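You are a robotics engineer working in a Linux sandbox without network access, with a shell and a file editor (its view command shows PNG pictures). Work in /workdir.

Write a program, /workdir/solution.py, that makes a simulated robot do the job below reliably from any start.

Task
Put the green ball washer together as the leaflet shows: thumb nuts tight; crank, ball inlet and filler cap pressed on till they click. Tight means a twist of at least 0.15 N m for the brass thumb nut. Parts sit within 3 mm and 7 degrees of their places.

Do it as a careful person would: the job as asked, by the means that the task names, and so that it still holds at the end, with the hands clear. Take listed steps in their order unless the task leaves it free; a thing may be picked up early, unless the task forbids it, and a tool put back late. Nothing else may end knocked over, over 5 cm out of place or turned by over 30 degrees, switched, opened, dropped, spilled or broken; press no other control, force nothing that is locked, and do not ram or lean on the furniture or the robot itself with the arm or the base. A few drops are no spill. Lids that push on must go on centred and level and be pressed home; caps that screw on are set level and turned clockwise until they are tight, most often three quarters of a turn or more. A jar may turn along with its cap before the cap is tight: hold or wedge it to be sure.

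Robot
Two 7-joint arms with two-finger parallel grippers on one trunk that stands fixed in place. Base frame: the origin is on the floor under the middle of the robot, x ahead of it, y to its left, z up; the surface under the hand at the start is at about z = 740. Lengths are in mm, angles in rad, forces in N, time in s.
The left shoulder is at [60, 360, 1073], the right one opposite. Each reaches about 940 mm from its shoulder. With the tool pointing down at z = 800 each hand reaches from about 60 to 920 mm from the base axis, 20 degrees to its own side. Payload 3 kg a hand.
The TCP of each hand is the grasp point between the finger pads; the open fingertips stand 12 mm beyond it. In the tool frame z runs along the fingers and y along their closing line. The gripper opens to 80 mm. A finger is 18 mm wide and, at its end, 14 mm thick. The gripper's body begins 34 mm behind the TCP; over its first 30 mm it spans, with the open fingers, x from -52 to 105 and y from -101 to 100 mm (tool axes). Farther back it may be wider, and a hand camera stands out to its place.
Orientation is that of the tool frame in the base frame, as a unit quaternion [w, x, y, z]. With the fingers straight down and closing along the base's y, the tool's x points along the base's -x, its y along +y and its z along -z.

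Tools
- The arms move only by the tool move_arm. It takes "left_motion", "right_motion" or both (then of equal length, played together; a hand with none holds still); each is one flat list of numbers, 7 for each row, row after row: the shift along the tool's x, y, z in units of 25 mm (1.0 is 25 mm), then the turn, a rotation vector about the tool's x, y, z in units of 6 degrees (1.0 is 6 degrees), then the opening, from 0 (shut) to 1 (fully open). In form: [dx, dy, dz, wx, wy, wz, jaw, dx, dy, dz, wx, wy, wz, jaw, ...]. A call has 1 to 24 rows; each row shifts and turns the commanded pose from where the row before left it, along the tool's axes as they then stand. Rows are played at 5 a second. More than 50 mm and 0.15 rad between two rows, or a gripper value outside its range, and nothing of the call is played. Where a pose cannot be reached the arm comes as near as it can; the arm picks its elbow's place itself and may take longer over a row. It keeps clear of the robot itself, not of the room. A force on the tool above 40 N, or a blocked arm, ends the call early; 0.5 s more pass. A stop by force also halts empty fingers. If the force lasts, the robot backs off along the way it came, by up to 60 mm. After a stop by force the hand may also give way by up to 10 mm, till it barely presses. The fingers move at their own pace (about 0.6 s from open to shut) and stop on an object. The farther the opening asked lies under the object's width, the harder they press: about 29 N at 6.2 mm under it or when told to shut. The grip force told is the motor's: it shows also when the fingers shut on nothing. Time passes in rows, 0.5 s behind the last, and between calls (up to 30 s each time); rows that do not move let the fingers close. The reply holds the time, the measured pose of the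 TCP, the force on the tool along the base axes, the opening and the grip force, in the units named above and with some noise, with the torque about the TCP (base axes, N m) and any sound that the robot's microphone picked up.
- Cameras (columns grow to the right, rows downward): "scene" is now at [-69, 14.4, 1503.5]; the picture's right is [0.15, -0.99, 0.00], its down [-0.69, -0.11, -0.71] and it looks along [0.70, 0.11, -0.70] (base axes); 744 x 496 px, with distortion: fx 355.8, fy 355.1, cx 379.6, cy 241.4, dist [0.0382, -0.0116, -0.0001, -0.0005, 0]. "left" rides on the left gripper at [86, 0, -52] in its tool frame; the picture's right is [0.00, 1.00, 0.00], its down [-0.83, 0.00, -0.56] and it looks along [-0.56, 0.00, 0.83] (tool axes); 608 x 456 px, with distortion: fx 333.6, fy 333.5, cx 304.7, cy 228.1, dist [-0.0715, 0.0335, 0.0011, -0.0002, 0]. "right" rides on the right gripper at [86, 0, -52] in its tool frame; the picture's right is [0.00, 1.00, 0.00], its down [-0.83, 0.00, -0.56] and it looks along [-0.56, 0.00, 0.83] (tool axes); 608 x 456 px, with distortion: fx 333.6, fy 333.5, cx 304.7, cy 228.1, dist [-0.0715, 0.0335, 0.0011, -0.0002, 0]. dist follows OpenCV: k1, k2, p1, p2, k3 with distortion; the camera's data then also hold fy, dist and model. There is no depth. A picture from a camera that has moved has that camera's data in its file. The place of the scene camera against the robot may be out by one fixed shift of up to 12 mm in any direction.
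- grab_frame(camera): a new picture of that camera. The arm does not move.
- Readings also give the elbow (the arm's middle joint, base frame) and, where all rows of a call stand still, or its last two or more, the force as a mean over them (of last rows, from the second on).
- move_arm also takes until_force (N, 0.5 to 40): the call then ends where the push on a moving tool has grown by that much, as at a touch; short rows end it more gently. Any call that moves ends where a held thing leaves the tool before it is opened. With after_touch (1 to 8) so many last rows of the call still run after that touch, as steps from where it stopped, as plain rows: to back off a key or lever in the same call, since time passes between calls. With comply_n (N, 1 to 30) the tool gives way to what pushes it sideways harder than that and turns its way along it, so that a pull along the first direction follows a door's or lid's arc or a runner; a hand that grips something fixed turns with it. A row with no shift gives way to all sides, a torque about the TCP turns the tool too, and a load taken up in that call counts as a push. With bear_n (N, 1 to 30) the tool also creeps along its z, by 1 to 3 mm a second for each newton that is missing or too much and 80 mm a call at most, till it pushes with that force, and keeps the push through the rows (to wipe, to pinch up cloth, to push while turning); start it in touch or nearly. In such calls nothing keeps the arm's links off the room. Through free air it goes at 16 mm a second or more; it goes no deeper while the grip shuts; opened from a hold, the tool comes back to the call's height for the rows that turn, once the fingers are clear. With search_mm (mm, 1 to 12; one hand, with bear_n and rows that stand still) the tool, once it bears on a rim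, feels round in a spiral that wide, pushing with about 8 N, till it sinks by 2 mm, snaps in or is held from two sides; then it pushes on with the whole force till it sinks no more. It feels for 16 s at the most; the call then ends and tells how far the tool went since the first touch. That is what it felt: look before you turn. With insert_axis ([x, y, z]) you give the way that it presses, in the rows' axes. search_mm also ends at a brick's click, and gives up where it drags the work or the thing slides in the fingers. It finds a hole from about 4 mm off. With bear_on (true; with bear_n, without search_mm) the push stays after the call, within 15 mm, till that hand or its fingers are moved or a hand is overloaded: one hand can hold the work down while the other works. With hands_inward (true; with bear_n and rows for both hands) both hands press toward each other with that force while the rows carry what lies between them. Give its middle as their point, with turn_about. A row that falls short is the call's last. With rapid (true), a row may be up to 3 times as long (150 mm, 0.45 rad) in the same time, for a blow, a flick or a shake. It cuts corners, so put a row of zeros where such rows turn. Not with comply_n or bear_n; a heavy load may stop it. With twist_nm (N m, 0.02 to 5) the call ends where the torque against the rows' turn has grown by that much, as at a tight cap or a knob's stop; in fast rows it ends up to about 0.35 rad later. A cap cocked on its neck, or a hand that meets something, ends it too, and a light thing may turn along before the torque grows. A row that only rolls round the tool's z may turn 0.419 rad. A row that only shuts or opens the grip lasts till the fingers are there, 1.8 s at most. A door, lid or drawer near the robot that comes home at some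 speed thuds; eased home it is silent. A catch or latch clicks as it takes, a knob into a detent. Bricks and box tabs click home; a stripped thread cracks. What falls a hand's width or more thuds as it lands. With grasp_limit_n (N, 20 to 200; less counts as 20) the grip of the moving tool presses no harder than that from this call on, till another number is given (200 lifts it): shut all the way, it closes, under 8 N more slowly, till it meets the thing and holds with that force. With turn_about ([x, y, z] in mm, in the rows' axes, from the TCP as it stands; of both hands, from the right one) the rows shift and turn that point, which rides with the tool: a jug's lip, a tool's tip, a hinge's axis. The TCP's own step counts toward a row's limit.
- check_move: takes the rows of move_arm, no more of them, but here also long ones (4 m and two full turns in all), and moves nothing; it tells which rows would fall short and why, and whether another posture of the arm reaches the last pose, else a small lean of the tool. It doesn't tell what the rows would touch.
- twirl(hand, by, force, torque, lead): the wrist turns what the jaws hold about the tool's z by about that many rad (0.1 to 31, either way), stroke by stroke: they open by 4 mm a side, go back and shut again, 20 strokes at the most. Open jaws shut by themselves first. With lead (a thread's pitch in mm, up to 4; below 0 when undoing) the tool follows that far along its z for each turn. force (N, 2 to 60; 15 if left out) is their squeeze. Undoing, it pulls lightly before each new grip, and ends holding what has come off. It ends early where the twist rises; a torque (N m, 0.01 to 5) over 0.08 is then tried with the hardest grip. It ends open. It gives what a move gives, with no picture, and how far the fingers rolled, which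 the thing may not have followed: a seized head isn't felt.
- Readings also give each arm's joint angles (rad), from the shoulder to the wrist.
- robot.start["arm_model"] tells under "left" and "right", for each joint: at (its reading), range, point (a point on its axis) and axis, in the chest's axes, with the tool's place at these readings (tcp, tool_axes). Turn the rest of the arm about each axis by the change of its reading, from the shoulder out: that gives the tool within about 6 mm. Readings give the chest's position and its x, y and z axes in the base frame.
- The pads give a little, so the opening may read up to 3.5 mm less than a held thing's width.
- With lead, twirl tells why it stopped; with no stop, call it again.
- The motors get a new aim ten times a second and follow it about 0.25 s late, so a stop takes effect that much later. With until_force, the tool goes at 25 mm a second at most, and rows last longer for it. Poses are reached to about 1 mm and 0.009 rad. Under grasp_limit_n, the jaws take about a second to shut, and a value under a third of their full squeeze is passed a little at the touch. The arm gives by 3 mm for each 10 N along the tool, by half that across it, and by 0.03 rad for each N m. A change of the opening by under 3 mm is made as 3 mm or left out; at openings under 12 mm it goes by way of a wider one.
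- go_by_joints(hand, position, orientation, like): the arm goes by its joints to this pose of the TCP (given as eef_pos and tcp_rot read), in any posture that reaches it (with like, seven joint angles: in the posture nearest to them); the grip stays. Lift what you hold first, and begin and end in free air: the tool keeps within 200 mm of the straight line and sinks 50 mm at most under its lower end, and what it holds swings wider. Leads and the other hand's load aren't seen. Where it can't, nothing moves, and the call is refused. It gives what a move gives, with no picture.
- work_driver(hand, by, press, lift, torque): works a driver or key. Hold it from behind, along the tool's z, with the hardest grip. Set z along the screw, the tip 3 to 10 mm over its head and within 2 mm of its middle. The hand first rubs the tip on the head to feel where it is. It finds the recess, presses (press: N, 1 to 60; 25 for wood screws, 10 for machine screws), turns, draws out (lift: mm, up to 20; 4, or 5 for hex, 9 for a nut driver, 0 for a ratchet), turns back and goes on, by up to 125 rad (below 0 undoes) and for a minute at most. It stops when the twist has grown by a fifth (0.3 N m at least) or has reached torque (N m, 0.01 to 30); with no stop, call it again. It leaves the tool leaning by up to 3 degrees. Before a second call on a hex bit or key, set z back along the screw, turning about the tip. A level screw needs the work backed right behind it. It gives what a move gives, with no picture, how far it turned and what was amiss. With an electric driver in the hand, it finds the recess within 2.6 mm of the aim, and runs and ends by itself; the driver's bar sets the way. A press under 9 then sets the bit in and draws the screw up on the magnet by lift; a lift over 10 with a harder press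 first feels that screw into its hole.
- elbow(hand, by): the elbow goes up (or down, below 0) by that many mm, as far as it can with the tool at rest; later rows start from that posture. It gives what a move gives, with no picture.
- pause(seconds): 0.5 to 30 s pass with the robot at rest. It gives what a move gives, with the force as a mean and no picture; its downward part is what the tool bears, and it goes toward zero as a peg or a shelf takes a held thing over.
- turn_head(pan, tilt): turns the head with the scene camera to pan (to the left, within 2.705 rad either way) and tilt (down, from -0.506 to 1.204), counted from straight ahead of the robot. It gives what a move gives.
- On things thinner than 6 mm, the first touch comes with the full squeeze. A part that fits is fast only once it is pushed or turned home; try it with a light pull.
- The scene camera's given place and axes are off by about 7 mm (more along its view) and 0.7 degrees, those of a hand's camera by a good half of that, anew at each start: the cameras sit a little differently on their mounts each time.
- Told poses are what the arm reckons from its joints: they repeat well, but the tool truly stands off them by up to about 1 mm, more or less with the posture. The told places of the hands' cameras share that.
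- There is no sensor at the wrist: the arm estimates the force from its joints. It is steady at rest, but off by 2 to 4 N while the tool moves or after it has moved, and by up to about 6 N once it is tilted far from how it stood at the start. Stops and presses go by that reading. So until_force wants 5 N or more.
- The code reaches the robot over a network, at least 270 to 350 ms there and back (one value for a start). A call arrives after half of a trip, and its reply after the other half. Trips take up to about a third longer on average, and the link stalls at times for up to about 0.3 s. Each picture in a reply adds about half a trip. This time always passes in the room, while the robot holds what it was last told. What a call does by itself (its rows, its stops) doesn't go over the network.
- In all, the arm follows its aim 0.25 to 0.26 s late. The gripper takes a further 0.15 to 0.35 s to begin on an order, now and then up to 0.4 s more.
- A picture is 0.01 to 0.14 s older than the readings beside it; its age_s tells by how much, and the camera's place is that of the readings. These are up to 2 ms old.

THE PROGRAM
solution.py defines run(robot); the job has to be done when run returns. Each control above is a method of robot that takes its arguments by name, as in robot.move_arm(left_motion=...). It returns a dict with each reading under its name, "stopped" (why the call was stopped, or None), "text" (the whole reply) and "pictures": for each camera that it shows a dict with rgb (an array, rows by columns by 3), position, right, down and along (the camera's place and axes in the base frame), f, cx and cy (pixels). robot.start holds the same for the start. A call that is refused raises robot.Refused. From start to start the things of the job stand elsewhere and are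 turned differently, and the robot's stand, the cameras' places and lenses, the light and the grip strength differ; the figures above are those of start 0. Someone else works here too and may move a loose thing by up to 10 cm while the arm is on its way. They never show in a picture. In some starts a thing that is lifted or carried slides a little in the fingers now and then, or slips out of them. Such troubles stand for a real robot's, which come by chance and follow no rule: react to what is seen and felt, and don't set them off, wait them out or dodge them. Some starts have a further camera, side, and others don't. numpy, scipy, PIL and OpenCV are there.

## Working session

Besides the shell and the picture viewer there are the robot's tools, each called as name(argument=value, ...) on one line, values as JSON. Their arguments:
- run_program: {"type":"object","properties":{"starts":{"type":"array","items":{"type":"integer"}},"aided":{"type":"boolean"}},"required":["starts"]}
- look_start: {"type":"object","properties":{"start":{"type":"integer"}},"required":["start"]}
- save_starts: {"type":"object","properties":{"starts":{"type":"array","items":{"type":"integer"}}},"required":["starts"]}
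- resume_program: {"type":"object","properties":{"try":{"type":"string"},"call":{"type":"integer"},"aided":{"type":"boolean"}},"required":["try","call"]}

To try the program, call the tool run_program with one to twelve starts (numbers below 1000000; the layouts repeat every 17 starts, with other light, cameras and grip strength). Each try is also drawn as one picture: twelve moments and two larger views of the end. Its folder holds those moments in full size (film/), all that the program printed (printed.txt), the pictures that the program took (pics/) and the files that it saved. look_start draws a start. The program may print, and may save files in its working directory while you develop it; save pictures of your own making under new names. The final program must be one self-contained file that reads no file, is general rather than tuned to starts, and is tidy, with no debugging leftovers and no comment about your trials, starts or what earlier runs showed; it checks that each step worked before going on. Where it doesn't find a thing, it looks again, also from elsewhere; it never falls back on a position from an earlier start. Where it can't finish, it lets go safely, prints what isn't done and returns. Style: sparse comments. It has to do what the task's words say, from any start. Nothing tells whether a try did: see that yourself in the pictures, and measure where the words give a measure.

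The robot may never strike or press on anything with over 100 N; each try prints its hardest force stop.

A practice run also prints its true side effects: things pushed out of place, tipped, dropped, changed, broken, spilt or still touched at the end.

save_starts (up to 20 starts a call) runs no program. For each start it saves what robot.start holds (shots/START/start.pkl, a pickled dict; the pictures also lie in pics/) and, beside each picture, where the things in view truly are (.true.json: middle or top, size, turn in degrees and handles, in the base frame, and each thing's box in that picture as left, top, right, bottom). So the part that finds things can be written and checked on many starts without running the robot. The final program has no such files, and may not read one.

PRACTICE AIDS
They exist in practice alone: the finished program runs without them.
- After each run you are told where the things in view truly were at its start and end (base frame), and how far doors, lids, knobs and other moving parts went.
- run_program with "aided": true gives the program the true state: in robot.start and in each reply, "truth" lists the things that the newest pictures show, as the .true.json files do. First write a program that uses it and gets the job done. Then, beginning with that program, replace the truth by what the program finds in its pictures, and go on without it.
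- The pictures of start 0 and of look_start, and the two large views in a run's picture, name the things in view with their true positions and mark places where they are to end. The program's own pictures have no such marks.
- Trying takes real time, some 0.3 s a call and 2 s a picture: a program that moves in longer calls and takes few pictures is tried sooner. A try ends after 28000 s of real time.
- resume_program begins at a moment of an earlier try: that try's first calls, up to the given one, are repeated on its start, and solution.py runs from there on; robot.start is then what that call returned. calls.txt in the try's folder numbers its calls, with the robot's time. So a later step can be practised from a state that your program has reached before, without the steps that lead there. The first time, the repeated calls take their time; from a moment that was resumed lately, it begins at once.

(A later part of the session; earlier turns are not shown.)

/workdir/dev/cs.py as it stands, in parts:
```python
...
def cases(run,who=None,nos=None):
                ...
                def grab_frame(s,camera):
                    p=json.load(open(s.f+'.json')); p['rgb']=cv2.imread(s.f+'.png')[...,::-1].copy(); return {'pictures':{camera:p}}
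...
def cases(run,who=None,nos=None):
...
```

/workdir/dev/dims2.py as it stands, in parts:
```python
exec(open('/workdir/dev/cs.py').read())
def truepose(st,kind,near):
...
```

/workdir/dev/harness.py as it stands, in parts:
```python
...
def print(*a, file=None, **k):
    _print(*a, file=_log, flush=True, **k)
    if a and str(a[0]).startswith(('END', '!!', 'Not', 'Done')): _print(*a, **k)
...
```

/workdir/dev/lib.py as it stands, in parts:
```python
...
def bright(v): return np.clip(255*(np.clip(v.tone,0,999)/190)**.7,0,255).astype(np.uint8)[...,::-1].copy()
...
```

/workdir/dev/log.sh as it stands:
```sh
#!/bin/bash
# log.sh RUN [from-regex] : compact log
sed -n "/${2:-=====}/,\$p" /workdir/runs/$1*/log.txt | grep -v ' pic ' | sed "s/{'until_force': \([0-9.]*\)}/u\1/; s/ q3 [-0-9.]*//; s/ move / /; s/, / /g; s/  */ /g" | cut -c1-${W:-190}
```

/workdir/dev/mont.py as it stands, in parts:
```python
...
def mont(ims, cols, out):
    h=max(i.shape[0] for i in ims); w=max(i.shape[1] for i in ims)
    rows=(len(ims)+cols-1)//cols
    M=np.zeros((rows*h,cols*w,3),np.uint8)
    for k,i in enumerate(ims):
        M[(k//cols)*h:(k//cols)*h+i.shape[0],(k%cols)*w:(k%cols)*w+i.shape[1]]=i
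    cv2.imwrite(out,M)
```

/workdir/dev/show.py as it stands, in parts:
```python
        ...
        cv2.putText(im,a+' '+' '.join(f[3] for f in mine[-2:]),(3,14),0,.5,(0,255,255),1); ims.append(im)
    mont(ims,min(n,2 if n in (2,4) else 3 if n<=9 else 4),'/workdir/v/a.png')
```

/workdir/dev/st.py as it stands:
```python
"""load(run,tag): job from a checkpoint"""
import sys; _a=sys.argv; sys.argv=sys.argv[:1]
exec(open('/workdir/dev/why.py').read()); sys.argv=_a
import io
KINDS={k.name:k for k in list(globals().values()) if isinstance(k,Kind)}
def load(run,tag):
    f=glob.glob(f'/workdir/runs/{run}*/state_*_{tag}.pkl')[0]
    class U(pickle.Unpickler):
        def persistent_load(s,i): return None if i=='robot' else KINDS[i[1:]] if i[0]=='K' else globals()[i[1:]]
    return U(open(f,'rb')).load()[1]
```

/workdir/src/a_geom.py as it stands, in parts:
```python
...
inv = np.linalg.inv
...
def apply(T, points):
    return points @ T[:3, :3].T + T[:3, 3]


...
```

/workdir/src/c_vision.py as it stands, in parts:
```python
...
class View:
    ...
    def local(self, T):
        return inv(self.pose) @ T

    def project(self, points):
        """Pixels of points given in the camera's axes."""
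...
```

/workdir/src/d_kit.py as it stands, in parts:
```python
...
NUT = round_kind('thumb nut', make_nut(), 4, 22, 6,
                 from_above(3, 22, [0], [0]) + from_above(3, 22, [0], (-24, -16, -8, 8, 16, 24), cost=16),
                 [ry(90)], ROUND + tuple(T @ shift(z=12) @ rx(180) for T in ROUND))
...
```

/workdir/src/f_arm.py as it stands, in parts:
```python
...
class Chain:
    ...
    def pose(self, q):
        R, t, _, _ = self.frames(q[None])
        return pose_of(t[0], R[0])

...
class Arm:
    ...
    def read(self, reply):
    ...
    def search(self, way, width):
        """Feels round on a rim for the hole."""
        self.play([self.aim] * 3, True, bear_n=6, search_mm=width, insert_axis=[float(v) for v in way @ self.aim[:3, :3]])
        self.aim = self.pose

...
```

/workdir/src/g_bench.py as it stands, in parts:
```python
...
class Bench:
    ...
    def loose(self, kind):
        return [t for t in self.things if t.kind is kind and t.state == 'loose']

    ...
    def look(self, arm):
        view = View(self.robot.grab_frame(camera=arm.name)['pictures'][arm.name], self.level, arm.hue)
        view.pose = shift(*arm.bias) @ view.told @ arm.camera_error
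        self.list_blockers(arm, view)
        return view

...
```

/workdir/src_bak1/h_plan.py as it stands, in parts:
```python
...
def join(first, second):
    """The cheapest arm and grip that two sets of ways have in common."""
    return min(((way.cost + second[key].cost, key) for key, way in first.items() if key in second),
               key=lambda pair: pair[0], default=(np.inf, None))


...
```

```bash
cd /workdir; W=170 dev/log.sh 034_start138 "===== far right thumb" | grep -v "^ M \|n1 .*rapid" | sed -n '55,120p' | cut -c1-140; grep -A0 "^      M" runs/034_start138/log.txt | awk '{printf "%s/%s ", $2,$3} END{print ""}' | fold -w 200 | head -30
```

```text
 #554 1203s l n8 [795.6 -11.6 862.8] F[-0.2 -1.0 -1.1] o29.7 g0.0 {'rapid': True} 
 #568 1220s l n8 [796.5 -10.0 863.4] F[-0.7 -1.2 -2.5] o29.7 g0.0 {'rapid': True} 
 #582 1238s l n8 [796.5 -9.8 864.0] F[-1.8 -1.1 -1.8] o29.7 g0.0 {'rapid': True} 
 #596 1254s l n1 [795.0 -12.5 864.0] F[-0.7 -2.2 -2.6] o27.7 g0.1 
 #597 1255s l n5 [795.3 -11.1 898.8] F[-2.8 -3.5 -2.7] o27.7 g0.1 
 washer [ 0.18 0.73 -0.03] [0. 0.81]
 seated 1.34 [-0.1 0.2 0.0 | -0.2 0.2 -0.0] False []
 #599 1259s l n11 [796.0 -10.9 900.7] F[-1.2 -1.4 -2.1] o31.7 g0.1 
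 #600 1261s l n5 [796.2 -10.5 881.3] F[-1.4 -1.7 -2.3] o31.7 g0.1 u12.0 
 washer [-0.07 -0.42 0.1 ] [0. 0.81]
 #602 1263s l n4 [796.0 -11.4 862.8] F[-2.8 0.4 -0.9] o31.7 g0.1 u8 
 swing 70.0 -60.0
 #603 1265s l n5 [796.8 -10.3 863.9] F[-1.0 -1.1 -2.1] o31.7 g0.0 {'rapid': True} 
 #604 1267s l n3 [796.7 -12.2 864.1] F[-0.5 -0.7 -0.1] o19.5 g32.1 {'rapid': True} 
 #605 1269s l n3 [796.8 -11.1 864.1] F[-3.5 -0.5 -0.8] o29.7 g0.0 {'rapid': True} 
 #619 1287s l n8 [795.8 -11.5 863.6] F[0.3 -2.0 -1.6] o29.7 g0.1 {'rapid': True} 
 #633 1304s l n8 [795.7 -11.5 863.5] F[-1.1 -0.6 -0.4] o29.7 g0.1 {'rapid': True} 
 #647 1320s l n8 [796.1 -11.9 864.3] F[-0.3 -0.6 -0.9] o29.7 g0.1 {'rapid': True} 
 #661 1338s l n8 [796.2 -11.4 863.6] F[-1.3 -2.7 -0.4] o29.7 g0.1 {'rapid': True} 
 #675 1354s l n8 [795.2 -11.1 863.2] F[-1.5 -1.2 -2.2] o29.7 g0.2 {'rapid': True} 
 #689 1372s l n8 [796.1 -12.0 863.0] F[-1.6 -0.6 -1.1] o29.7 g0.0 {'rapid': True} 
 #703 1389s l n8 [795.7 -11.9 863.8] F[-2.9 -2.2 -0.9] o29.7 g0.2 {'rapid': True} 
 #717 1406s l n8 [796.2 -11.2 863.4] F[-1.8 -2.5 -0.9] o29.7 g0.0 {'rapid': True} 
 #731 1422s l n1 [796.4 -10.8 863.6] F[-0.2 -3.4 -0.7] o27.7 g0.1 
 #732 1423s l n5 [796.5 -11.5 898.7] F[-0.3 -1.7 -2.8] o27.7 g0.1 
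 washer [ 0.13 0.27 -0.19] [0. 0.85]
 seated 1.32 [0.1 0.1 -0.1 | -0.2 0.3 -0.0] False []
===== filler cap
PLAN filler cap 0.5s cost 2.6 left w30 tool [718.1 401.6 762.6 | -0.0 -0.0 -0.0] -> [774.2 51.6 860.4 | -0.0 -0.0 -28.9]
 #734 1428s l n15 [718.5 401.6 885.4] F[-1.3 -1.7 -1.2] o41.6 g0.1 
 #735 1431s l n9 [718.6 401.8 841.5] F[-2.5 -3.1 -0.1] o41.6 g0.0 u12.0 
 spot filler cap [718.6 401.7 750.6] up [0 0 1] yaw -0 0.87+0.95 vis 1.00 range 164 
 observe 0.1s +filler cap 
 #737 1432s l n1 [719.7 402.2 842.0] F[-4.6 -1.4 0.2] o41.6 g0.0 
 #738 1436s l n16 [719.4 401.9 763.3] F[-2.1 -0.7 -1.9] o41.6 g0.0 u10 
 #739 1438s l n1 [719.4 401.8 763.6] F[-1.7 -1.0 -1.9] o28.7 g31.4 
 fit filler cap [-0.7 -0.1 -0.0 | -0.0 -0.2 0.0] share 0.57 like 0.85
 #741 1442s l n12 [718.9 402.0 867.6] F[-2.8 -1.4 -2.8] o28.7 g31.5 
 fit filler cap [-0.1 -0.0 0.0 | -0.0 -0.2 0.0] share 0.71 like 0.85
 #743 1447s l n17 [776.5 50.6 900.6] F[-1.6 -2.0 -1.9] o28.7 g31.8 
 #744 1449s l n5 [776.6 51.0 878.3] F[-2.9 -1.2 -2.0] o28.7 g31.7 u12.0 
 fit filler cap [-0.2 -0.1 0.0 | 0.0 -0.3 0.0] share 0.69 like 0.87
 washer [ 0.26 -0.24 0.24] [0. 0.85]
 #746 1450s l n2 [776.5 50.9 871.2] F[-0.7 -1.0 -1.0] o28.7 g31.6 
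 #747 1452s l n3 [776.7 50.2 871.1] F[-0.6 -1.9 -3.2] o28.7 g31.9 
 #748 1453s l n3 [776.9 50.2 871.7] F[-0.9 0.1 -0.9] o28.7 g32.2 
 #749 1455s l n3 [776.3 50.5 871.7] F[-1.7 -0.8 -1.1] o28.7 g31.7 
 #750 1457s l n6 [775.7 50.8 867.3] F[-1.9 -2.8 -0.3] o28.7 g31.9 u8 stopped in row 6 (left hand): TOUCH
 rise 0.0 left 5.9
 #751 1463s l n3 [774.0 51.0 862.9] F[-1.2 -2.8 -0.2] o28.7 g32.0 {'bear_n': 6 'search_mm': 3 'insert_axis': [-0.012697491823481306 -0.00315
 SEARCHED [-2.23 0.48 1.52]
 #752 1464s l n1 [774.1 50.9 862.8] F[-1.7 -2.3 1.3] o28.7 g31.7 u8 
 #753 1466s l n11 [774.6 50.9 861.6] F[-1.0 -3.1 2.3] o28.7 g32.2 u25 heard: snap stopped in row 9 (left hand): TOUCH
 pressed [-1.23 0.32 0.2 ] True
 #754 1468s l n1 [774.2 51.0 861.2] F[-0.7 -1.9 -0.9] o35.6 g0.1 
 #755 1470s l n5 [774.4 51.0 891.9] F[-2.2 -0.3 -1.8] o35.6 g0.0 
 washer [-0.11 -0.24 -0.06] [0. 0.88]
 seated 1.59 [-0.4 0.1 0.2 | -0.1 -0.2 0.0] True []
===== ball inlet
PLAN ball inlet 0.4s cost 1.6 left w58 tool [559.8 406.0 764.6 | 0.0 -0.0 0.0] -> [672.4 48.8 862.4 | -0.0 -0.0 -28.7]
 #757 1475s l n16 [559.1 405.9 901.0] F[-2.0 -0.6 -1.9] o69.6 g0.0 
 #758 1478s l n12 [560.3 405.7 842.1] F[-2.6 -1.3 -0.9] o69.6 g0.1 u12.0 
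 spot ball inlet [560. 406. 756.1] up [0 0 1] yaw 0 0.81+0.81 vis 1.00 range 160 
 observe 0.1s +ball inlet 
 #760 1480s l n1 [560.3 405.8 842.2] F[-2.4 -0.7 -1.4] o69.6 g0.1 
 #761 1484s l n16 [560.5 405.7 765.4] F[-1.0 -2.1 -1.4] o69.6 g0.1 u10 
0.07/19.8 / -0.06/19.8 / -0.1/19.8 / -0.12/19.8 / -0.22/19.8 / -0.11/19.8 / 0.14/19.8 / 0.46/19.8 / 0.29/20.8 / 0.32/21.1 / -0.02/20.5 / 0.25/19.8 / 0.19/20.8 / 0.08/20.8 / 0.11/20.8 / 0.12/20.8 / 0.1
1/20.8 / 0.16/19.8 / 0.28/19.8 / 0.36/19.8 / 0.41/20.8 / 0.22/21.1 / 0.02/20.5 / 0.37/19.8 / 0.26/20.8 / 0.19/20.5 / 0.19/21.1 / 0.2/20.8 / 0.1/20.1 / 0.51/20.1 / 0.19/21.1 / 0.07/20.5 / 0.08/20.5 / 0
.01/20.5 / 0.06/20.5 / 0.02/20.5 / -0.1/20.5 / 0.15/19.8 / 0.16/19.8 / 0.02/19.8 / 0.21/19.8 / -0.03/19.8 / 0.18/19.8 / 0.23/19.8 / 0.01/20.5 / 0.06/20.1 / 0.04/19.8 / 0.01/19.8 / 0.06/19.8 / 0.13/19.
8 / 0.11/19.8 / 0.15/19.8 / -0.04/19.8 / 0.11/19.8 / 0.08/19.8 / 0.12/19.8 / 0.26/19.8 / 0.08/20.5 / 0.03/19.8 / -0.12/19.8 / -0.05/19.8 / -0.04/19.8 / 0.06/19.8 / 0.15/19.8 / -0.05/19.8 / -0.07/19.8 
/ -0.07/19.8 / 0.3/19.8 / 0.41/19.8 / 0.11/19.8 / -0.02/19.8 / -0.11/19.8 / 0.01/19.8 / 0.16/19.8 / 0.24/19.8 / -0.01/19.8 / 0.09/19.8 / 0.13/19.8 / 0.17/19.8 / 0.22/19.8 / 0.04/19.8 / 0.21/19.8 / 0.3
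1/19.8 / 0.02/19.8 / 0.03/19.8 / 0.1/19.8 / 0.07/19.8 / -0.04/19.8 / -0.09/19.8 / 0.16/19.8 / 0.25/19.8 / 0.15/19.8 / 0.17/19.8 / 0.09/19.8 / 0.08/19.8 / 0.2/19.8 / 0.01/19.5 / 0.02/19.5 / -0.07/19.5 
/ 0.06/19.5 / -0.06/19.5 / 0.1/19.5 / 0.06/19.5 / 0.05/19.5 / 0.1/19.5 / 0.09/19.5 / 0.03/19.5 / 0.1/19.5 / 0.21/19.5 / -0.09/19.8 / -0.02/19.8 / 0.06/19.8 / 0.06/19.8 / -0.02/19.8 / -0.04/19.8 / 0.2/
19.8 / 0.17/19.8 / 0.04/19.8 / 0.16/19.8 / 0.03/19.8 / 0.23/19.5 / 0.15/19.5 / -0.06/19.8 / -0.09/19.8 / -0.15/19.8 / -0.05/19.8 / -0.02/19.8 / 0.01/19.8 / 0.19/19.8 / 0.07/19.8 / -0.04/19.8 / 0.04/19
.8 / 0.05/19.5 / 0.08/19.5 / 0.3/19.5 / 0.16/19.8 / 0.16/19.8 / 0.04/19.8 / -0.05/19.8 / -0.06/19.8 / 0.13/19.8 / 0.26/19.8 / 0.09/19.8 / -0.01/19.8 / 0.18/19.8 / 0.31/19.8 / 0.14/19.8 / 0.24/19.8 / -
0.05/19.8 / -0.05/19.8 / 0.09/19.8 / 0.24/19.8 / 0.25/19.8 / 0.21/19.8 / 0.05/19.8 / 0.22/19.8 / 0.23/19.8 / 0.21/19.8 / 0.11/19.8 / 0.24/19.8 / 0.17/19.8 / -0.01/19.8 / 0.03/19.8 / 0.17/19.8 / 0.08/1
9.8 / 0.13/19.8 / 0.13/19.8 / 0.17/19.8 / 0.15/19.8 / 0.18/19.8 / 0.19/19.8 / 0.26/19.8 / 0.13/19.8 / 0.15/19.8 / 0.04/19.8 / -0.07/19.8 / -0.05/19.8 / 0.1/19.8 / 0.12/19.8 / -0.01/19.8 / 0.12/19.8 / 
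0.06/19.8 / -0.02/19.8 / 0.12/19.8 / 0.21/19.8 / 0.23/19.8 / 0.25/19.8 / -0.13/19.8 / 0.11/19.8 / -0.01/19.8 / 0.11/19.8 / 0.13/19.8 / 0.06/19.8 / 0.1/19.8 / 0.09/19.8 / 0.08/19.8 / 0.18/19.8 / 0.27/1
9.8 / 0.33/19.8 / 0.1/19.8 / 0.18/19.8 / 0.24/19.8 / 0.18/19.8 / 0.13/19.8 / 0.07/19.8 / 0.05/19.8 / 0.07/19.8 / 0.14/19.8 / 0.08/19.8 / 0.07/19.8 / 0.19/19.8 / 0.18/19.8 / 0.38/19.8 / 0.09/19.8 / 0.0
1/19.8 / 0.01/19.8 / 0.11/19.8 / 0.07/19.8 / 0.1/19.8 / 0.25/19.8 / 0.15/19.8 / 0.06/19.8 / 0.11/19.8 / 0.15/19.8 / 0.33/19.8 / 0.24/19.8 / 0.04/19.8 / 0.01/19.8 / 0.12/19.8 / 0.05/19.8 / -0.02/19.8 /
 0.03/19.8 / 0.2/19.8 / 0.18/19.8 / 0.14/19.8 / 0.22/19.8 / 0.09/19.8 / 0.03/19.8 / 0.25/19.8 / 0.03/19.8 / -0.13/19.8 / -0.09/19.8 / 0.03/19.8 / 0.12/19.8 / 0.34/19.8 / 0.05/19.8 / 0.09/19.8 / -0.09/
19.8 / 0.01/19.8 / 0.13/19.8 / 0.29/19.8 / 0.07/19.8 / 0.13/19.8 / 0.09/19.8 / -0.03/19.8 / 0.06/19.8 / 0.08/19.8 / 0.0/19.8 / 0.03/19.8 / 0.14/19.8 / 0.06/19.8 / 0.19/19.8 / 0.26/19.8 / 0.22/19.8 / 0
.2/19.8 
```

```bash
cd /workdir; python3 - <<'E'
import glob,re
for f in sorted(glob.glob('runs/03[1-4]*/log.txt')):
    sec=None; out=[]
    for l in open(f):
        if l.startswith('====='): sec=l[6:].strip()
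        if sec and 'nut' in sec:
            if l.startswith('PLAN'):
                m=re.search(r'-> \[.*\| (\S+) (\S+)',l); out.append('| t%.0f'%((float(m[1])**2+float(m[2])**2)**.5) if m else '|none')
            if 'rise' in l and 'left' in l and '#' not in l: out.append(l.split()[-1])
            if 'SEARCHED' in l: out.append('S'+l.strip()[9:])
            if l.startswith('Trouble'): out.append('T')
    print(f.split('/')[1],' '.join(out))
E
```

```text
031_start115 
031_start117 | t0 6.0 | t0 10.4 S[0.26 0.37 5.4 ] | t8 10.5 S[-0.47  0.71  6.  ] | t16 6.1
031_start118 | t0 6.0 | t0 6.5 T | t0 11.9 S[-0.5   3.88 11.62] 12.3 S[ 0.18 -1.36 11.57] 12.6 S[-6.88  1.44 -0.13] T | t0 12.3 S[-4.54  1.94 11.01] 12.2 S[ 0.91 -1.45 11.15] 12.3 S[ 2.81  5.31 12.53] T | t0 12.1 S[ 0.66  3.18 11.99] 12.1 S[-0.95 -0.84 11.6 ] 12.0 S[-5.49  1.74  0.15] T | t0 T | t0 T | t16 T | t16 T | t24 T | t25 T | t24 | t42
031_start119 
031_start120 | t0 10.7 S[-0.47 -1.    5.9 ] | t0 6.5 | t16 T | t0 6.2 | t16 12.4 S[-1.35 -1.12  8.28]
031_start121 | t0 5.9 | t0 5.7 | t16 11.0 S[-0.84  0.96  6.31] | t8 5.5
031_start122 | t0 T | t0 | t0 15.9 S[-2.6  -1.83 13.61] 16.0 S[ 0.23  4.61 10.89] 5.9 | t0 5.9 | t19 | t0 6.3 | t16 10.8 S[-1.51 -0.28  5.98] T | t0 | t24 T | t24 T | t24 T | t16 T | t16 T | t16 T | t16 T | t16 T | t16 T | t16 T
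031_start123 | t0 T | t0 6.3 | t0 5.6 | t0 10.3 S[0.53 0.96 5.7 ] | t16 6.2
031_start124 | t0 8.4 T T T T T T T T T T T T
031_start125 | t0 6.2 | t0 6.7 | t0 6.2 | t8 6.8
031_start126 | t0 10.4 S[-0.76  0.2   6.08] | t0 6.1 | t0 5.9 | t0 6.2
031_start127 | t0 6.1 | t0 T | t0 6.1 | t16 T | t0 T | t0 T | t0 T | t0 T | t0 T | t0 T | t0 T | t0 T | t0 T | t0 T | t0 T
032_start113 | t0 6.2 | t0 5.9 | t0 T | t0 10.5 S[-0.47  0.48  6.38] | t8 6.4
032_start114 | t0 6.4 | t0 11.4 S[-1.88  0.02  6.7 ] | t0 11.0 S[-2.19  0.86  6.09] | t32 6.0
032_start116 | t0 10.6 S[-0.9   0.38  5.8 ] | t0 5.5 | t0 11.2 S[-2.65  0.03  6.19] | t0 9.3 S[-0.79 -0.58  5.5 ]
032_start128 
032_start129 | t0 11.2 S[-1.86 -1.09  6.19] | t0 11.0 S[-1.87 -1.94  5.68] | t0 10.5 S[ 0.05 -0.09  5.7 ] | t8 10.6 S[-2.52 -0.53  5.77]
032_start132 | t0 T | t0 | t0 5.8 | t0 10.0 S[ 0.05 -0.5   5.49] | t16 5.6 | t16 9.8 S[-0.66 -1.05  6.57]
032_start134 | t0 10.9 S[-0.93  1.74  6.  ] | t0 10.2 S[0.2  0.83 5.9 ] | t8 10.9 S[-1.46  1.03  5.74] | t16 11.3 S[-2.78 -0.    6.09]
032_start135 | t0 10.2 S[-0.46 -0.18  5.92] | t0 10.0 S[ 0.02 -0.08  6.  ] | t0 11.1 S[-1.73 -0.34  5.9 ] | t23 6.1
032_start136 | t0 6.0 | t0 10.7 S[-0.89  0.25  6.4 ] | t0 11.5 S[-1.72  0.18  6.29] | t16 10.1 S[-0.63 -0.6   6.  ]
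032_start137 | t0 11.4 S[-1.35 -1.46  6.1 ] | t0 6.2 | t16 10.1 S[-4.29  1.24  6.29] | t16 6.0
032_start139 | t0 6.0 | t0 6.3 | t0 10.4 S[-0.58  0.29  6.22] | t16 6.3
032_start141 | t0 6.0 | t0 11.9 S[-0.96  1.45  6.88] | t0 11.2 S[-1.6   0.33  6.09] | t16 6.6
033_start114 
033_start128 
033_start132 
033_start137 
033_start141 
033_start142 
033_start143 
033_start144 
033_start146 
033_start147 
033_start150 
033_start152 
034_start130 
034_start131 | t0 11.0 S[0.44 2.01 6.1 ] | t0 6.1 | t0 10.2 S[0.12 0.58 6.19] | t24 9.3 S[0.17 0.7  4.67]
034_start133 | t0 10.1 S[-0.38  0.5   6.2 ] | t0 10.8 S[-0.3   0.37  5.74] | t0 10.5 S[-1.74  0.87  5.89] | t0 10.9 S[-1.91  0.34  5.94]
034_start138 | t0 5.8 | t0 10.1 S[-1.27 -1.06  6.08] | t16 5.3 | t16 T | t16 10.9 S[-3.05 -0.55 -0.34]
034_start140 | t0 6.3 | t0 6.2 | t0 6.0 | t16 10.1 S[2.06 0.61 5.  ]
034_start145 | t0 10.8 S[-0.17 -0.11  6.2 ] | t0 5.9 | t0 6.0 | t16 10.7 S[-2.38  0.06  5.89]
034_start149 
034_start151 | t0 10.6 S[-1.11 -0.89  5.79] | t0 10.9 S[-1.92 -1.15  6.19] | t8 11.2 S[-2.69  0.82  6.2 ] | t16 4.8
034_start153 | t0 6.1 | t0 T | t0 5.4 | t0 10.7 S[-2.47  0.1   5.9 ] | t16 T | t16 11.3 S[-3.37 -0.02  6.39]
034_start154 
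034_start156 | t0 6.2 | t0 11.4 S[-1.92 -1.22  6.89] | t0 6.0 | t16 5.7
034_start158 
```

```bash
cd /workdir; grep -n "#460" runs/034_start138/log.txt | cut -c1-600; cat runs/034_start138/printed.txt | cut -c1-300; tail -5 runs/034_start138/calls.txt | cut -c1-200; cat dev/tru.py
```

```text
752:  #460 1076s move r n3 [793.2, -13.0, 862.5] F[1.5, -0.6, 1.5]  o20.8 g31.5 q3 -0.0 {'bear_n': 6, 'search_mm': 3, 'insert_axis': [0.29114111834180045, 0.0006657809070007977, 0.9566798868725473]} the right tool went since the first touch: [-3.9, -1.0, -11.0] stopped in row 3 (right hand): it sank and bears again, or is held from two sides; the commanded pose is now the measured one
Not fitted [] unsure ['far right thumb nut']
TROUBLES ['the views of the tub do not agree', 'the thumb nut slipped out of the fingers'] {'STOPOVER': 3, 'SEARCHED': 5, 'PUSHED': 1, 'SLID': 4}
END calls 794 robot time 1549 real 3355 cpu 86
790 1539.6 s move_arm
791 1541.0 s move_arm
792 1543.4 s move_arm
793 1543.7 s grab_frame
794 1548.8 s move_arm
import json,glob,numpy as np
def truth(n):
    f=glob.glob(f'/workdir/shots/{n%17}/pics/*scene*.true.json')[0]
    return json.load(open(f))['things']
```

```bash
cd /workdir; cp solution.py dev/solution_034.py; cat > solution.py <<'E'
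import numpy as np
from scipy.spatial.transform import Rotation as R
def run(robot):
    s=[robot.start]
    def rot(): w,x,y,z=s[0]['right_tcp_rot']; return R.from_quat([x,y,z,w]).as_matrix()
    def go(d,n,**k):
        v=rot().T@np.array(d,float)/25/n
        s[0]=robot.move_arm(right_motion=[float(a) for _ in range(n) for a in (*v,0,0,0,0)],**k)
        print(d,s[0]['right_eef_pos'],s[0]['right_wrist_force'],s[0]['right_opening'],s[0]['stopped'] and s[0]['stopped'][:40])
    def truth():
        o=robot.grab_frame(camera='right')
        for t in o.get('truth',[]):
            if 'nut' in str(t.get('name')): print(t)
    truth()
    for k in range(3):
        go((0,0,15),5); 
        if k==0: truth()
        go((0,0,-17),10,until_force=8)
    truth()
E
```

```text
(no output)
```

resume_program(try="034_start138", call=460, aided=true)

```text
start 138: the program ran to its end; ended at 1092 s after 9 calls; force stops 0; side effects: course nut is still touched; picture: runs/035_start138/film.png
truly, at the start (base frame, mm): blue brush pad middle [777.0, 226.0, 770.0], turned -106.0 degrees; white lower bearing middle [674.0, -105.0, 748.0], turned -86.0 degrees; black upper bearing middle [808.0, -115.0, 756.0], turned -107.0 degrees; blue brush pad middle [840.0, 238.0, 770.0], turned -106.0 degrees; white lower bearing middle [822.0, -73.0, 748.0], turned -56.0 degrees; black upper bearing middle [662.0, -205.0, 756.0], turned -94.0 degrees; cream brush roller middle [800.0, -220.0, 772.0], turned -11.0 degrees; green washer lid middle [647.0, 237.0, 752.0], turned -94.0 degrees; white flag sign middle [895.0, 401.0, 780.0], turned -121.0 degrees; red-handled crank middle [594.0, -93.0, 750.0], turned 26.0 degrees; brass thumb nut middle [586.0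, -218.0, 746.0], turned -95.0 degrees; brass thumb nut middle [570.0, -274.0, 746.0], turned -108.0 degrees; brass thumb nut middle [557.0, -179.0, 746.0], turned -96.0 degrees; brass thumb nut middle [639.0, -266.0, 746.0], turned -101.0 degrees; yellow ball inlet middle [560.0, 406.0, 755.0], turned -100.0 degrees; blue filler cap middle [719.0, 402.0, 750.0], turned -123.0 degrees
truly, at the end (base frame, mm): blue brush pad middle [795.0, 51.0, 809.0], turned -90.0 degrees; white lower bearing middle [719.0, -3.0, 800.0], turned -89.0 degrees; black upper bearing middle [719.0, 102.0, 824.0], turned -89.0 degrees; blue brush pad middle [644.0, 49.0, 809.0], turned 90.0 degrees; black upper bearing middle [719.0, -3.0, 824.0], turned -89.0 degrees; cream brush roller middle [719.0, 40.0, 807.0], turned -180.0 degrees; green washer lid middle [719.0, 50.0, 852.0], turned -89.0 degrees; white flag sign middle [895.0, 401.0, 780.0], turned -121.0 degrees; red-handled crank middle [720.0, -45.0, 786.0], turned 31.0 degrees; brass thumb nut middle [644.0, 112.0, 851.0], turned -79.0 degrees; brass thumb nut middle [794.0, 114.0, 851.0], turned -94.0 degrees; brass thumb nut middle [645.0, -14.0, 851.0], turned -101.0 degrees; brass thumb nut middle [795.0, -11.0, 851.0], turned -14.0 degrees; yellow ball inlet middle [560.0, 406.0, 755.0], turned -100.0 degrees; blue filler cap middle [719.0, 402.0, 750.0], turned -123.0 degrees; green washer tub middle [719.0, 50.0, 798.0], turned -89.0 degrees
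{'name': 'brass thumb nut', 'centre': [644.0, 112.0, 851.0], 'size': [22.0, 22.0, 12.0], 'yaw': -79.0, 'tilt': 0, 'foot_top_z': [845.0, 857.0]}
{'name': 'brass thumb nut', 'centre': [794.0, 114.0, 851.0], 'size': [22.0, 22.0, 12.0], 'yaw': -94.0, 'tilt': 0, 'foot_top_z': [845.0, 857.0]}
{'name': 'brass thumb nut', 'centre': [645.0, -14.0, 851.0], 'size': [22.0, 22.0, 12.0], 'yaw': -101.0, 'tilt': 0, 'foot_top_z': [845.0, 857.0]}
{'name': 'brass thumb nut', 'centre': [795.0, -12.0, 851.0], 'size': [22.0, 22.0, 12.0], 'yaw': -14.0, 'tilt': 180, 'foot_top_z': [845.0, 857.0]}
(0, 0, 15) [793.3, -13.0, 878.0] [-2.3, 1.0, -1.8] 20.8 None
{'name': 'brass thumb nut', 'centre': [644.0, 112.0, 851.0], 'size': [22.0, 22.0, 12.0], 'yaw': -79.0, 'tilt': 0, 'foot_top_z': [845.0, 857.0]}
{'name': 'brass thumb nut', 'centre': [794.0, 114.0, 851.0], 'size': [22.0, 22.0, 12.0], 'yaw': -94.0, 'tilt': 0, 'foot_top_z': [845.0, 857.0]}
{'name': 'brass thumb nut', 'centre': [645.0, -14.0, 851.0], 'size': [22.0, 22.0, 12.0], 'yaw': -101.0, 'tilt': 0, 'foot_top_z': [845.0, 857.0]}
{'name': 'brass thumb nut', 'centre': [795.0, -11.0, 866.0], 'size': [22.0, 22.0, 12.0], 'yaw': -14.0, 'tilt': 180, 'foot_top_z': [860.0, 872.0]}
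(0, 0, -17) [793.3, -13.2, 862.8] [-1.5, -2.0, 2.1] 20.8 None
(0, 0, 15) [793.5, -13.2, 875.9] [0.6, -1.4, -2.3] 20.8 None
(0, 0, -17) [793.2, -13.3, 862.6] [-2.9, -1.8, 4.4] 20.8 None
(0, 0, 15) [793.1, -13.1, 874.5] [-0.6, -1.4, -1.6] 20.8 None
(0, 0, -17) [793.3, -13.1, 862.7] [-1.3, 0.9, -0.3] 20.8 stopped in row 10 (right hand): the forc
{'name': 'brass thumb nut', 'centre': [644.0, 112.0, 851.0], 'size': [22.0, 22.0, 12.0], 'yaw': -79.0, 'tilt': 0, 'foot_top_z': [845.0, 857.0]}
{'name': 'brass thumb nut', 'centre': [794.0, 114.0, 851.0], 'size': [22.0, 22.0, 12.0], 'yaw': -94.0, 'tilt': 0, 'foot_top_z': [845.0, 857.0]}
{'name': 'brass thumb nut', 'centre': [645.0, -14.0, 851.0], 'size': [22.0, 22.0, 12.0], 'yaw': -101.0, 'tilt': 0, 'foot_top_z': [845.0, 857.0]}
{'name': 'brass thumb nut', 'centre': [795.0, -11.0, 851.0], 'size': [22.0, 22.0, 12.0], 'yaw': -14.0, 'tilt': 180, 'foot_top_z': [845.0, 857.0]}
```

```bash
cd /workdir; cp dev/solution_034.py solution.py; export OMP_NUM_THREADS=1 OPENBLAS_NUM_THREADS=1; cat > /tmp/a.py <<'E'
exec(open('/workdir/dev/cs.py').read())
ims=[]
for st,no,who,job,arm,seat in cases('034_start138',None,[435,439,441,447,451,453,456]):
    v=job.bench.look(arm)
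    if arm.held: T=inv(arm.mount)@arm.grip
    else:
        t=min(job.bench.loose(NUT),key=lambda t:np.linalg.norm(t.middle-arm.pose[:3,3])); T=v.local(t.pose)
    al=v.project(apply(T,NUT.solid.corners)); lo,hi=al.min(0)-12,al.max(0)+12; k=330/(hi-lo).max()
    im=cv2.warpAffine(bright(v),np.array([[-k,0,hi[0]*k],[0,-k,hi[1]*k]]),(330,330),flags=cv2.INTER_CUBIC)
    cv2.putText(im,str(no),(3,14),0,.5,(0,255,255),1); ims.append(im)
mont(ims,4,'/workdir/v/a.png')
E
python3 /tmp/a.py
```

```text
(no output)
```

View /workdir/v/a.png

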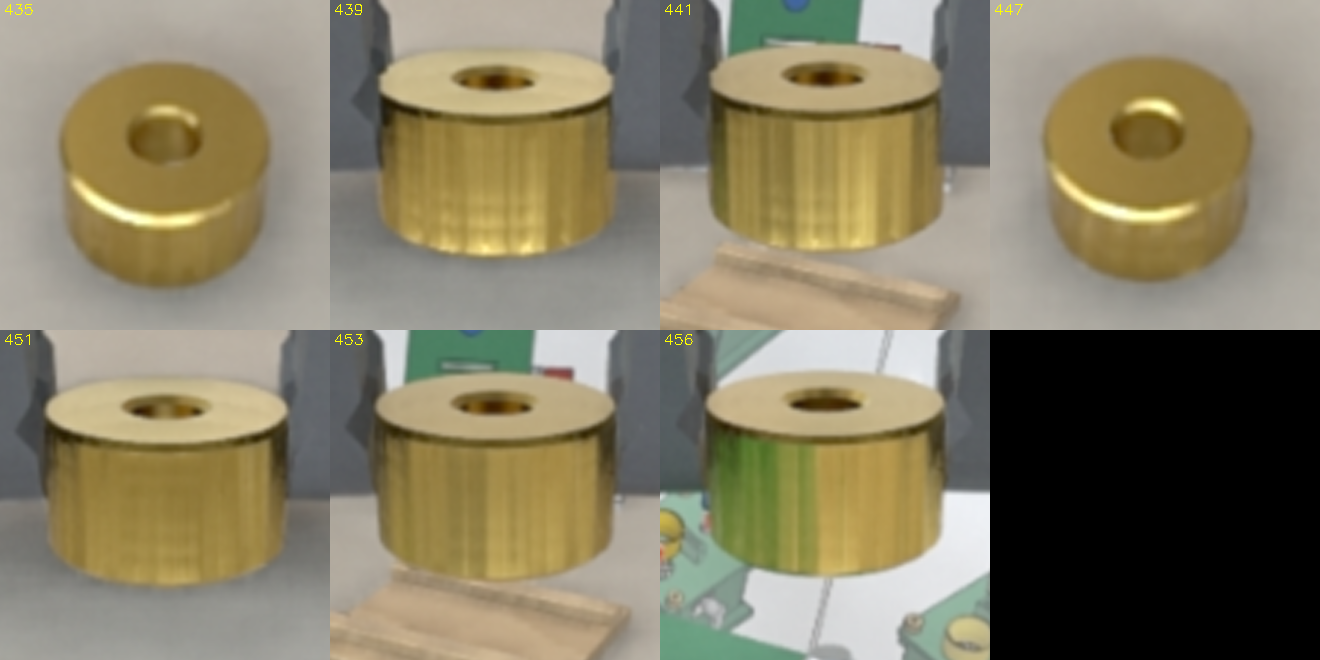

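```bash
cd /workdir; for s in 149 158; do echo "== $s"; W=175 dev/log.sh 034_start$s | awk '/^=====/{sec=$0} /Trouble/ && !f {f=1; print sec} f' | grep "^PLAN\|^Trouble\|spot .*bearing\|^=====\|seated\|refused\|joint 7" | head -60; done
```

```text
== 149
===== right lower bearing
Trouble: the lower bearing slipped out of the fingers.
 spot lower bearing [ 557.8 -107.3 747.9] up [0 0 1] yaw 136 0.61+0.80 vis 1.00 range 263 next [ 0 0 -1] 0.61+0.68
PLAN right lower bearing 1.2s cost 2.4 left w13.8 tool [557.8 -107.3 756.9 | -0.0 -0.0 -44.5] -> [720.4 -2.2 808.9 | 0.0 -0.0 0.2]
 spot lower bearing [ 557.4 -107. 747.9] up [ 0 0 -1] yaw 0 0.82+0.96 vis 1.00 range 166 next [0 0 1] 0.82+0.96
PLAN right lower bearing 1.0s cost 2.7 right w13.8 tool [713.1 -146.0 756.9 | -0.0 -0.0 -0.8] -> [720.4 -2.2 808.9 | 0.0 -0.0 0.2]
 spot upper bearing [ 710. -206.6 755.4] up [0 0 1] yaw 156 0.84+0.90 vis 1.00 range 176 
 seated 1.83 [-0.1 0.2 2.0 | -0.2 0.1 0.2] False [1.78]
===== left lower bearing
PLAN left lower bearing 39.1s cost 60.4 right w13.8 STOPOVER tool [555.3 -104.9 756.2 | -56.0 22.9 125.8] -> [641.3 -193.1 762.0 | 38.6 -16.0 130.4]
PLAN left lower bearing 5.2s cost 30.4 left w13.8 STOPOVER tool [630.4 -182.2 760.1 | -13.0 -31.3 -43.7] -> [814.4 233.9 758.6 | -55.8 23.1 125.3]
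 spot lower bearing [ 639. -190.1 756.7] up [-1 0 0] yaw 138 0.86+0.82 vis 1.00 range 137 next [-1 0 0] 0.87+0.81
PLAN left lower bearing 1.4s cost 2.8 left w13.8 tool [815.9 232.4 756.9 | -0.0 -0.0 -45.0] -> [719.6 102.7 808.9 | 0.0 -0.0 0.1]
 spot lower bearing [815. 229.7 747.9] up [ 0 0 -1] yaw 0 0.85+0.88 vis 1.00 range 167 next [0 0 1] 0.84+0.87
PLAN left lower bearing 40.9s cost 61.2 left w13.8 STOPOVER tool [812.8 231.7 756.2 | -57.0 21.9 128.0] -> [630.4 -182.2 762.0 | -13.0 -31.3 -43.7]
PLAN left lower bearing 5.0s cost 31.7 right w13.8 STOPOVER tool [641.3 -193.1 760.1 | 38.6 -16.0 130.4] -> [554.4 -106.1 758.6 | -55.8 23.1 125.3]
 spot lower bearing [ 634.5 -185.7 756.7] up [-1 0 0] yaw -46 0.81+0.85 vis 1.00 range 141 next [-1 0 0] 0.80+0.84
PLAN left lower bearing 1.2s cost 2.3 left w13.8 tool [555.9 -107.6 756.9 | -0.0 -0.0 -45.0] -> [719.6 102.7 808.9 | 0.0 -0.0 0.1]
 spot lower bearing [ 555.9 -107.7 747.9] up [ 0 0 -1] yaw 0 0.82+0.91 vis 1.00 range 166 next [0 0 1] 0.82+0.90
PLAN left lower bearing 39.2s cost 60.4 right w13.8 STOPOVER tool [553.8 -105.6 756.2 | -55.9 23.0 125.5] -> [641.3 -193.1 762.0 | 38.6 -16.0 130.4]
PLAN left lower bearing 5.4s cost 30.4 left w13.8 STOPOVER tool [630.4 -182.2 760.1 | -13.0 -31.3 -43.7] -> [814.4 233.9 758.6 | -55.8 23.1 125.3]
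 spot lower bearing [ 638.4 -189.7 756.7] up [-1 0 0] yaw 135 0.83+0.86 vis 1.00 range 136 next [-1 0 0] 0.83+0.81
PLAN left lower bearing 1.4s cost 2.8 left w13.8 tool [815.9 232.4 756.9 | -0.0 -0.0 -45.0] -> [719.6 102.7 808.9 | 0.0 -0.0 0.1]
 #213 686s l n24 [812.9 234.2 844.6] F[1.2 0.9 -1.7] o26.0 g0.0 left hand out of reach approached as far as the arm can: row 9 (row 9: joint 7 at its end (1 is at the shoulder
 #214 688s l n20 [812.3 234.7 850.5] F[2.0 0.7 -2.5] o26.0 g0.0 left hand out of reach approached as far as the arm can: row 2 (row 2: joint 7 at its end (1 is at the shoulder
 spot lower bearing [817.6 231.6 747.9] up [ 0 0 -1] yaw 0 0.83+0.93 vis 1.00 range 167 next [0 0 1] 0.81+0.93
PLAN left lower bearing 39.9s cost 60.1 left w13.8 STOPOVER tool [815.5 233.7 756.2 | -55.8 23.1 125.2] -> [630.4 -182.2 762.0 | -13.0 -31.3 -43.7]
Trouble: a was refused: it found no way there; nothing moved.
Trouble: a was refused: it found no way there; nothing moved.
Trouble: a was refused: it found no way there; nothing moved.
Trouble: a was refused: it found no way there; nothing moved.
Trouble: a was refused: it found no way there; nothing moved.
Trouble: a was refused: it found no way there; nothing moved.
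Trouble: a was refused: it found no way there; nothing moved.
== 158
===== left upper bearing
Trouble: the upper bearing slipped out of the fingers.
 spot upper bearing [ 775. -235.2 747.4] up [0 1 0] yaw 74 0.89+0.92 vis 1.00 range 357 next [0 1 0] 0.82+0.76
PLAN left upper bearing 44.1s cost 53.7 right w33.6 STOPOVER tool [775.0 -235.2 753.7 | -0.0 -0.0 -15.6] -> [686.2 -243.1 753.7 | -0.0 -0.0 -0.0]
 spot upper bearing [ 775.7 -235.8 747.4] up [0 1 0] yaw 74 0.94+0.87 vis 1.00 range 177 next [0 1 0] 0.87+0.74
PLAN left upper bearing 3.6s cost 31.6 right w33.6 STOPOVER tool [688.4 -243.1 756.9 | -51.1 -0.0 -172.6] -> [539.8 -56.7 760.5 | -55.8 23.1 125.3]
 spot upper bearing [ 689.6 -242.8 747.4] up [0 1 0] yaw 90 0.87+0.88 vis 1.00 range 142 next [0 1 0] 0.79+0.70
PLAN left upper bearing 0.4s cost 2.3 left w13.8 tool [546.2 -63.1 767.5 | 0.0 -0.0 45.0] -> [718.3 103.5 835.5 | 0.0 -0.0 0.3]
 spot upper bearing [545.7 -61.8 756. ] up [ 0 0 -1] yaw 0 0.85+0.89 vis 1.00 range 157 next [0 0 1] 0.84+0.89
PLAN left upper bearing 41.9s cost 41.2 left w13.8 STOPOVER tool [543.5 -63.8 758.6 | 55.9 23.0 -125.6] -> [684.7 -241.6 762.8 | -13.0 -31.3 -43.7]
PLAN left upper bearing 0.3s cost 10.2 right w13.8 tool [696.7 -253.6 757.3 | 19.6 47.3 -42.0] -> [718.3 103.5 838.8 | 0.1 -40.0 0.3]
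 spot upper bearing [ 687.3 -242.7 757.3] up [-1 0 0] yaw 135 0.95+0.97 vis 1.00 range 191 next [-1 0 0] 0.95+0.97
PLAN left upper bearing 42.3s cost 32.7 right w13.8 STOPOVER tool [687.3 -242.7 761.3 | 0.0 0.0 -44.8] -> [686.2 -243.1 761.3 | -0.0 0.0 135.0]
PLAN left upper bearing 0.3s cost 10.2 right w13.8 tool [696.7 -253.6 757.3 | 19.6 47.3 -42.0] -> [718.3 103.5 838.8 | 0.1 -40.0 0.3]
 spot upper bearing [ 685.6 -242. 757.3] up [-1 0 0] yaw 135 0.94+0.97 vis 1.00 range 191 next [-1 0 0] 0.94+0.97
PLAN left upper bearing 42.6s cost 32.7 right w13.8 STOPOVER tool [685.6 -242.0 761.3 | -0.0 -0.0 135.1] -> [686.2 -243.1 761.3 | -0.0 0.0 -45.0]
PLAN left upper bearing 0.3s cost 10.2 right w13.8 tool [696.7 -253.6 757.3 | 19.6 47.3 -42.0] -> [718.3 103.5 838.8 | 0.1 -40.0 0.3]
 spot upper bearing [ 686.8 -243. 757.3] up [-1 0 0] yaw 135 0.93+0.97 vis 1.00 range 191 next [-1 0 0] 0.93+0.97
PLAN left upper bearing 40.7s cost 33.2 right w13.8 STOPOVER tool [686.8 -243.0 761.3 | 0.0 -0.0 -45.2] -> [706.2 -223.1 761.3 | 0.0 -0.0 90.0]
PLAN left upper bearing 0.3s cost 11.4 right w13.8 tool [706.2 -237.9 757.3 | 39.0 39.0 -83.7] -> [718.3 103.5 838.8 | 0.1 -40.0 0.3]
 spot upper bearing [ 706.7 -221.4 757.3] up [-1 0 0] yaw 90 0.95+0.86 vis 1.00 range 190 next [-1 0 0] 0.95+0.86
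PLAN left upper bearing 0.3s cost 16.9 right w13.8 tool [706.8 -206.6 757.3 | -38.9 39.1 83.5] -> [718.3 103.5 838.8 | 0.1 -40.0 0.3]
Trouble: no free way for the arm.
PLAN left upper bearing 0.3s cost 24.9 right w13.8 tool [706.8 -206.6 757.3 | -38.9 39.1 83.5] -> [718.3 103.5 838.8 | 0.1 -40.0 0.3]
Trouble: no free way for the arm.
```

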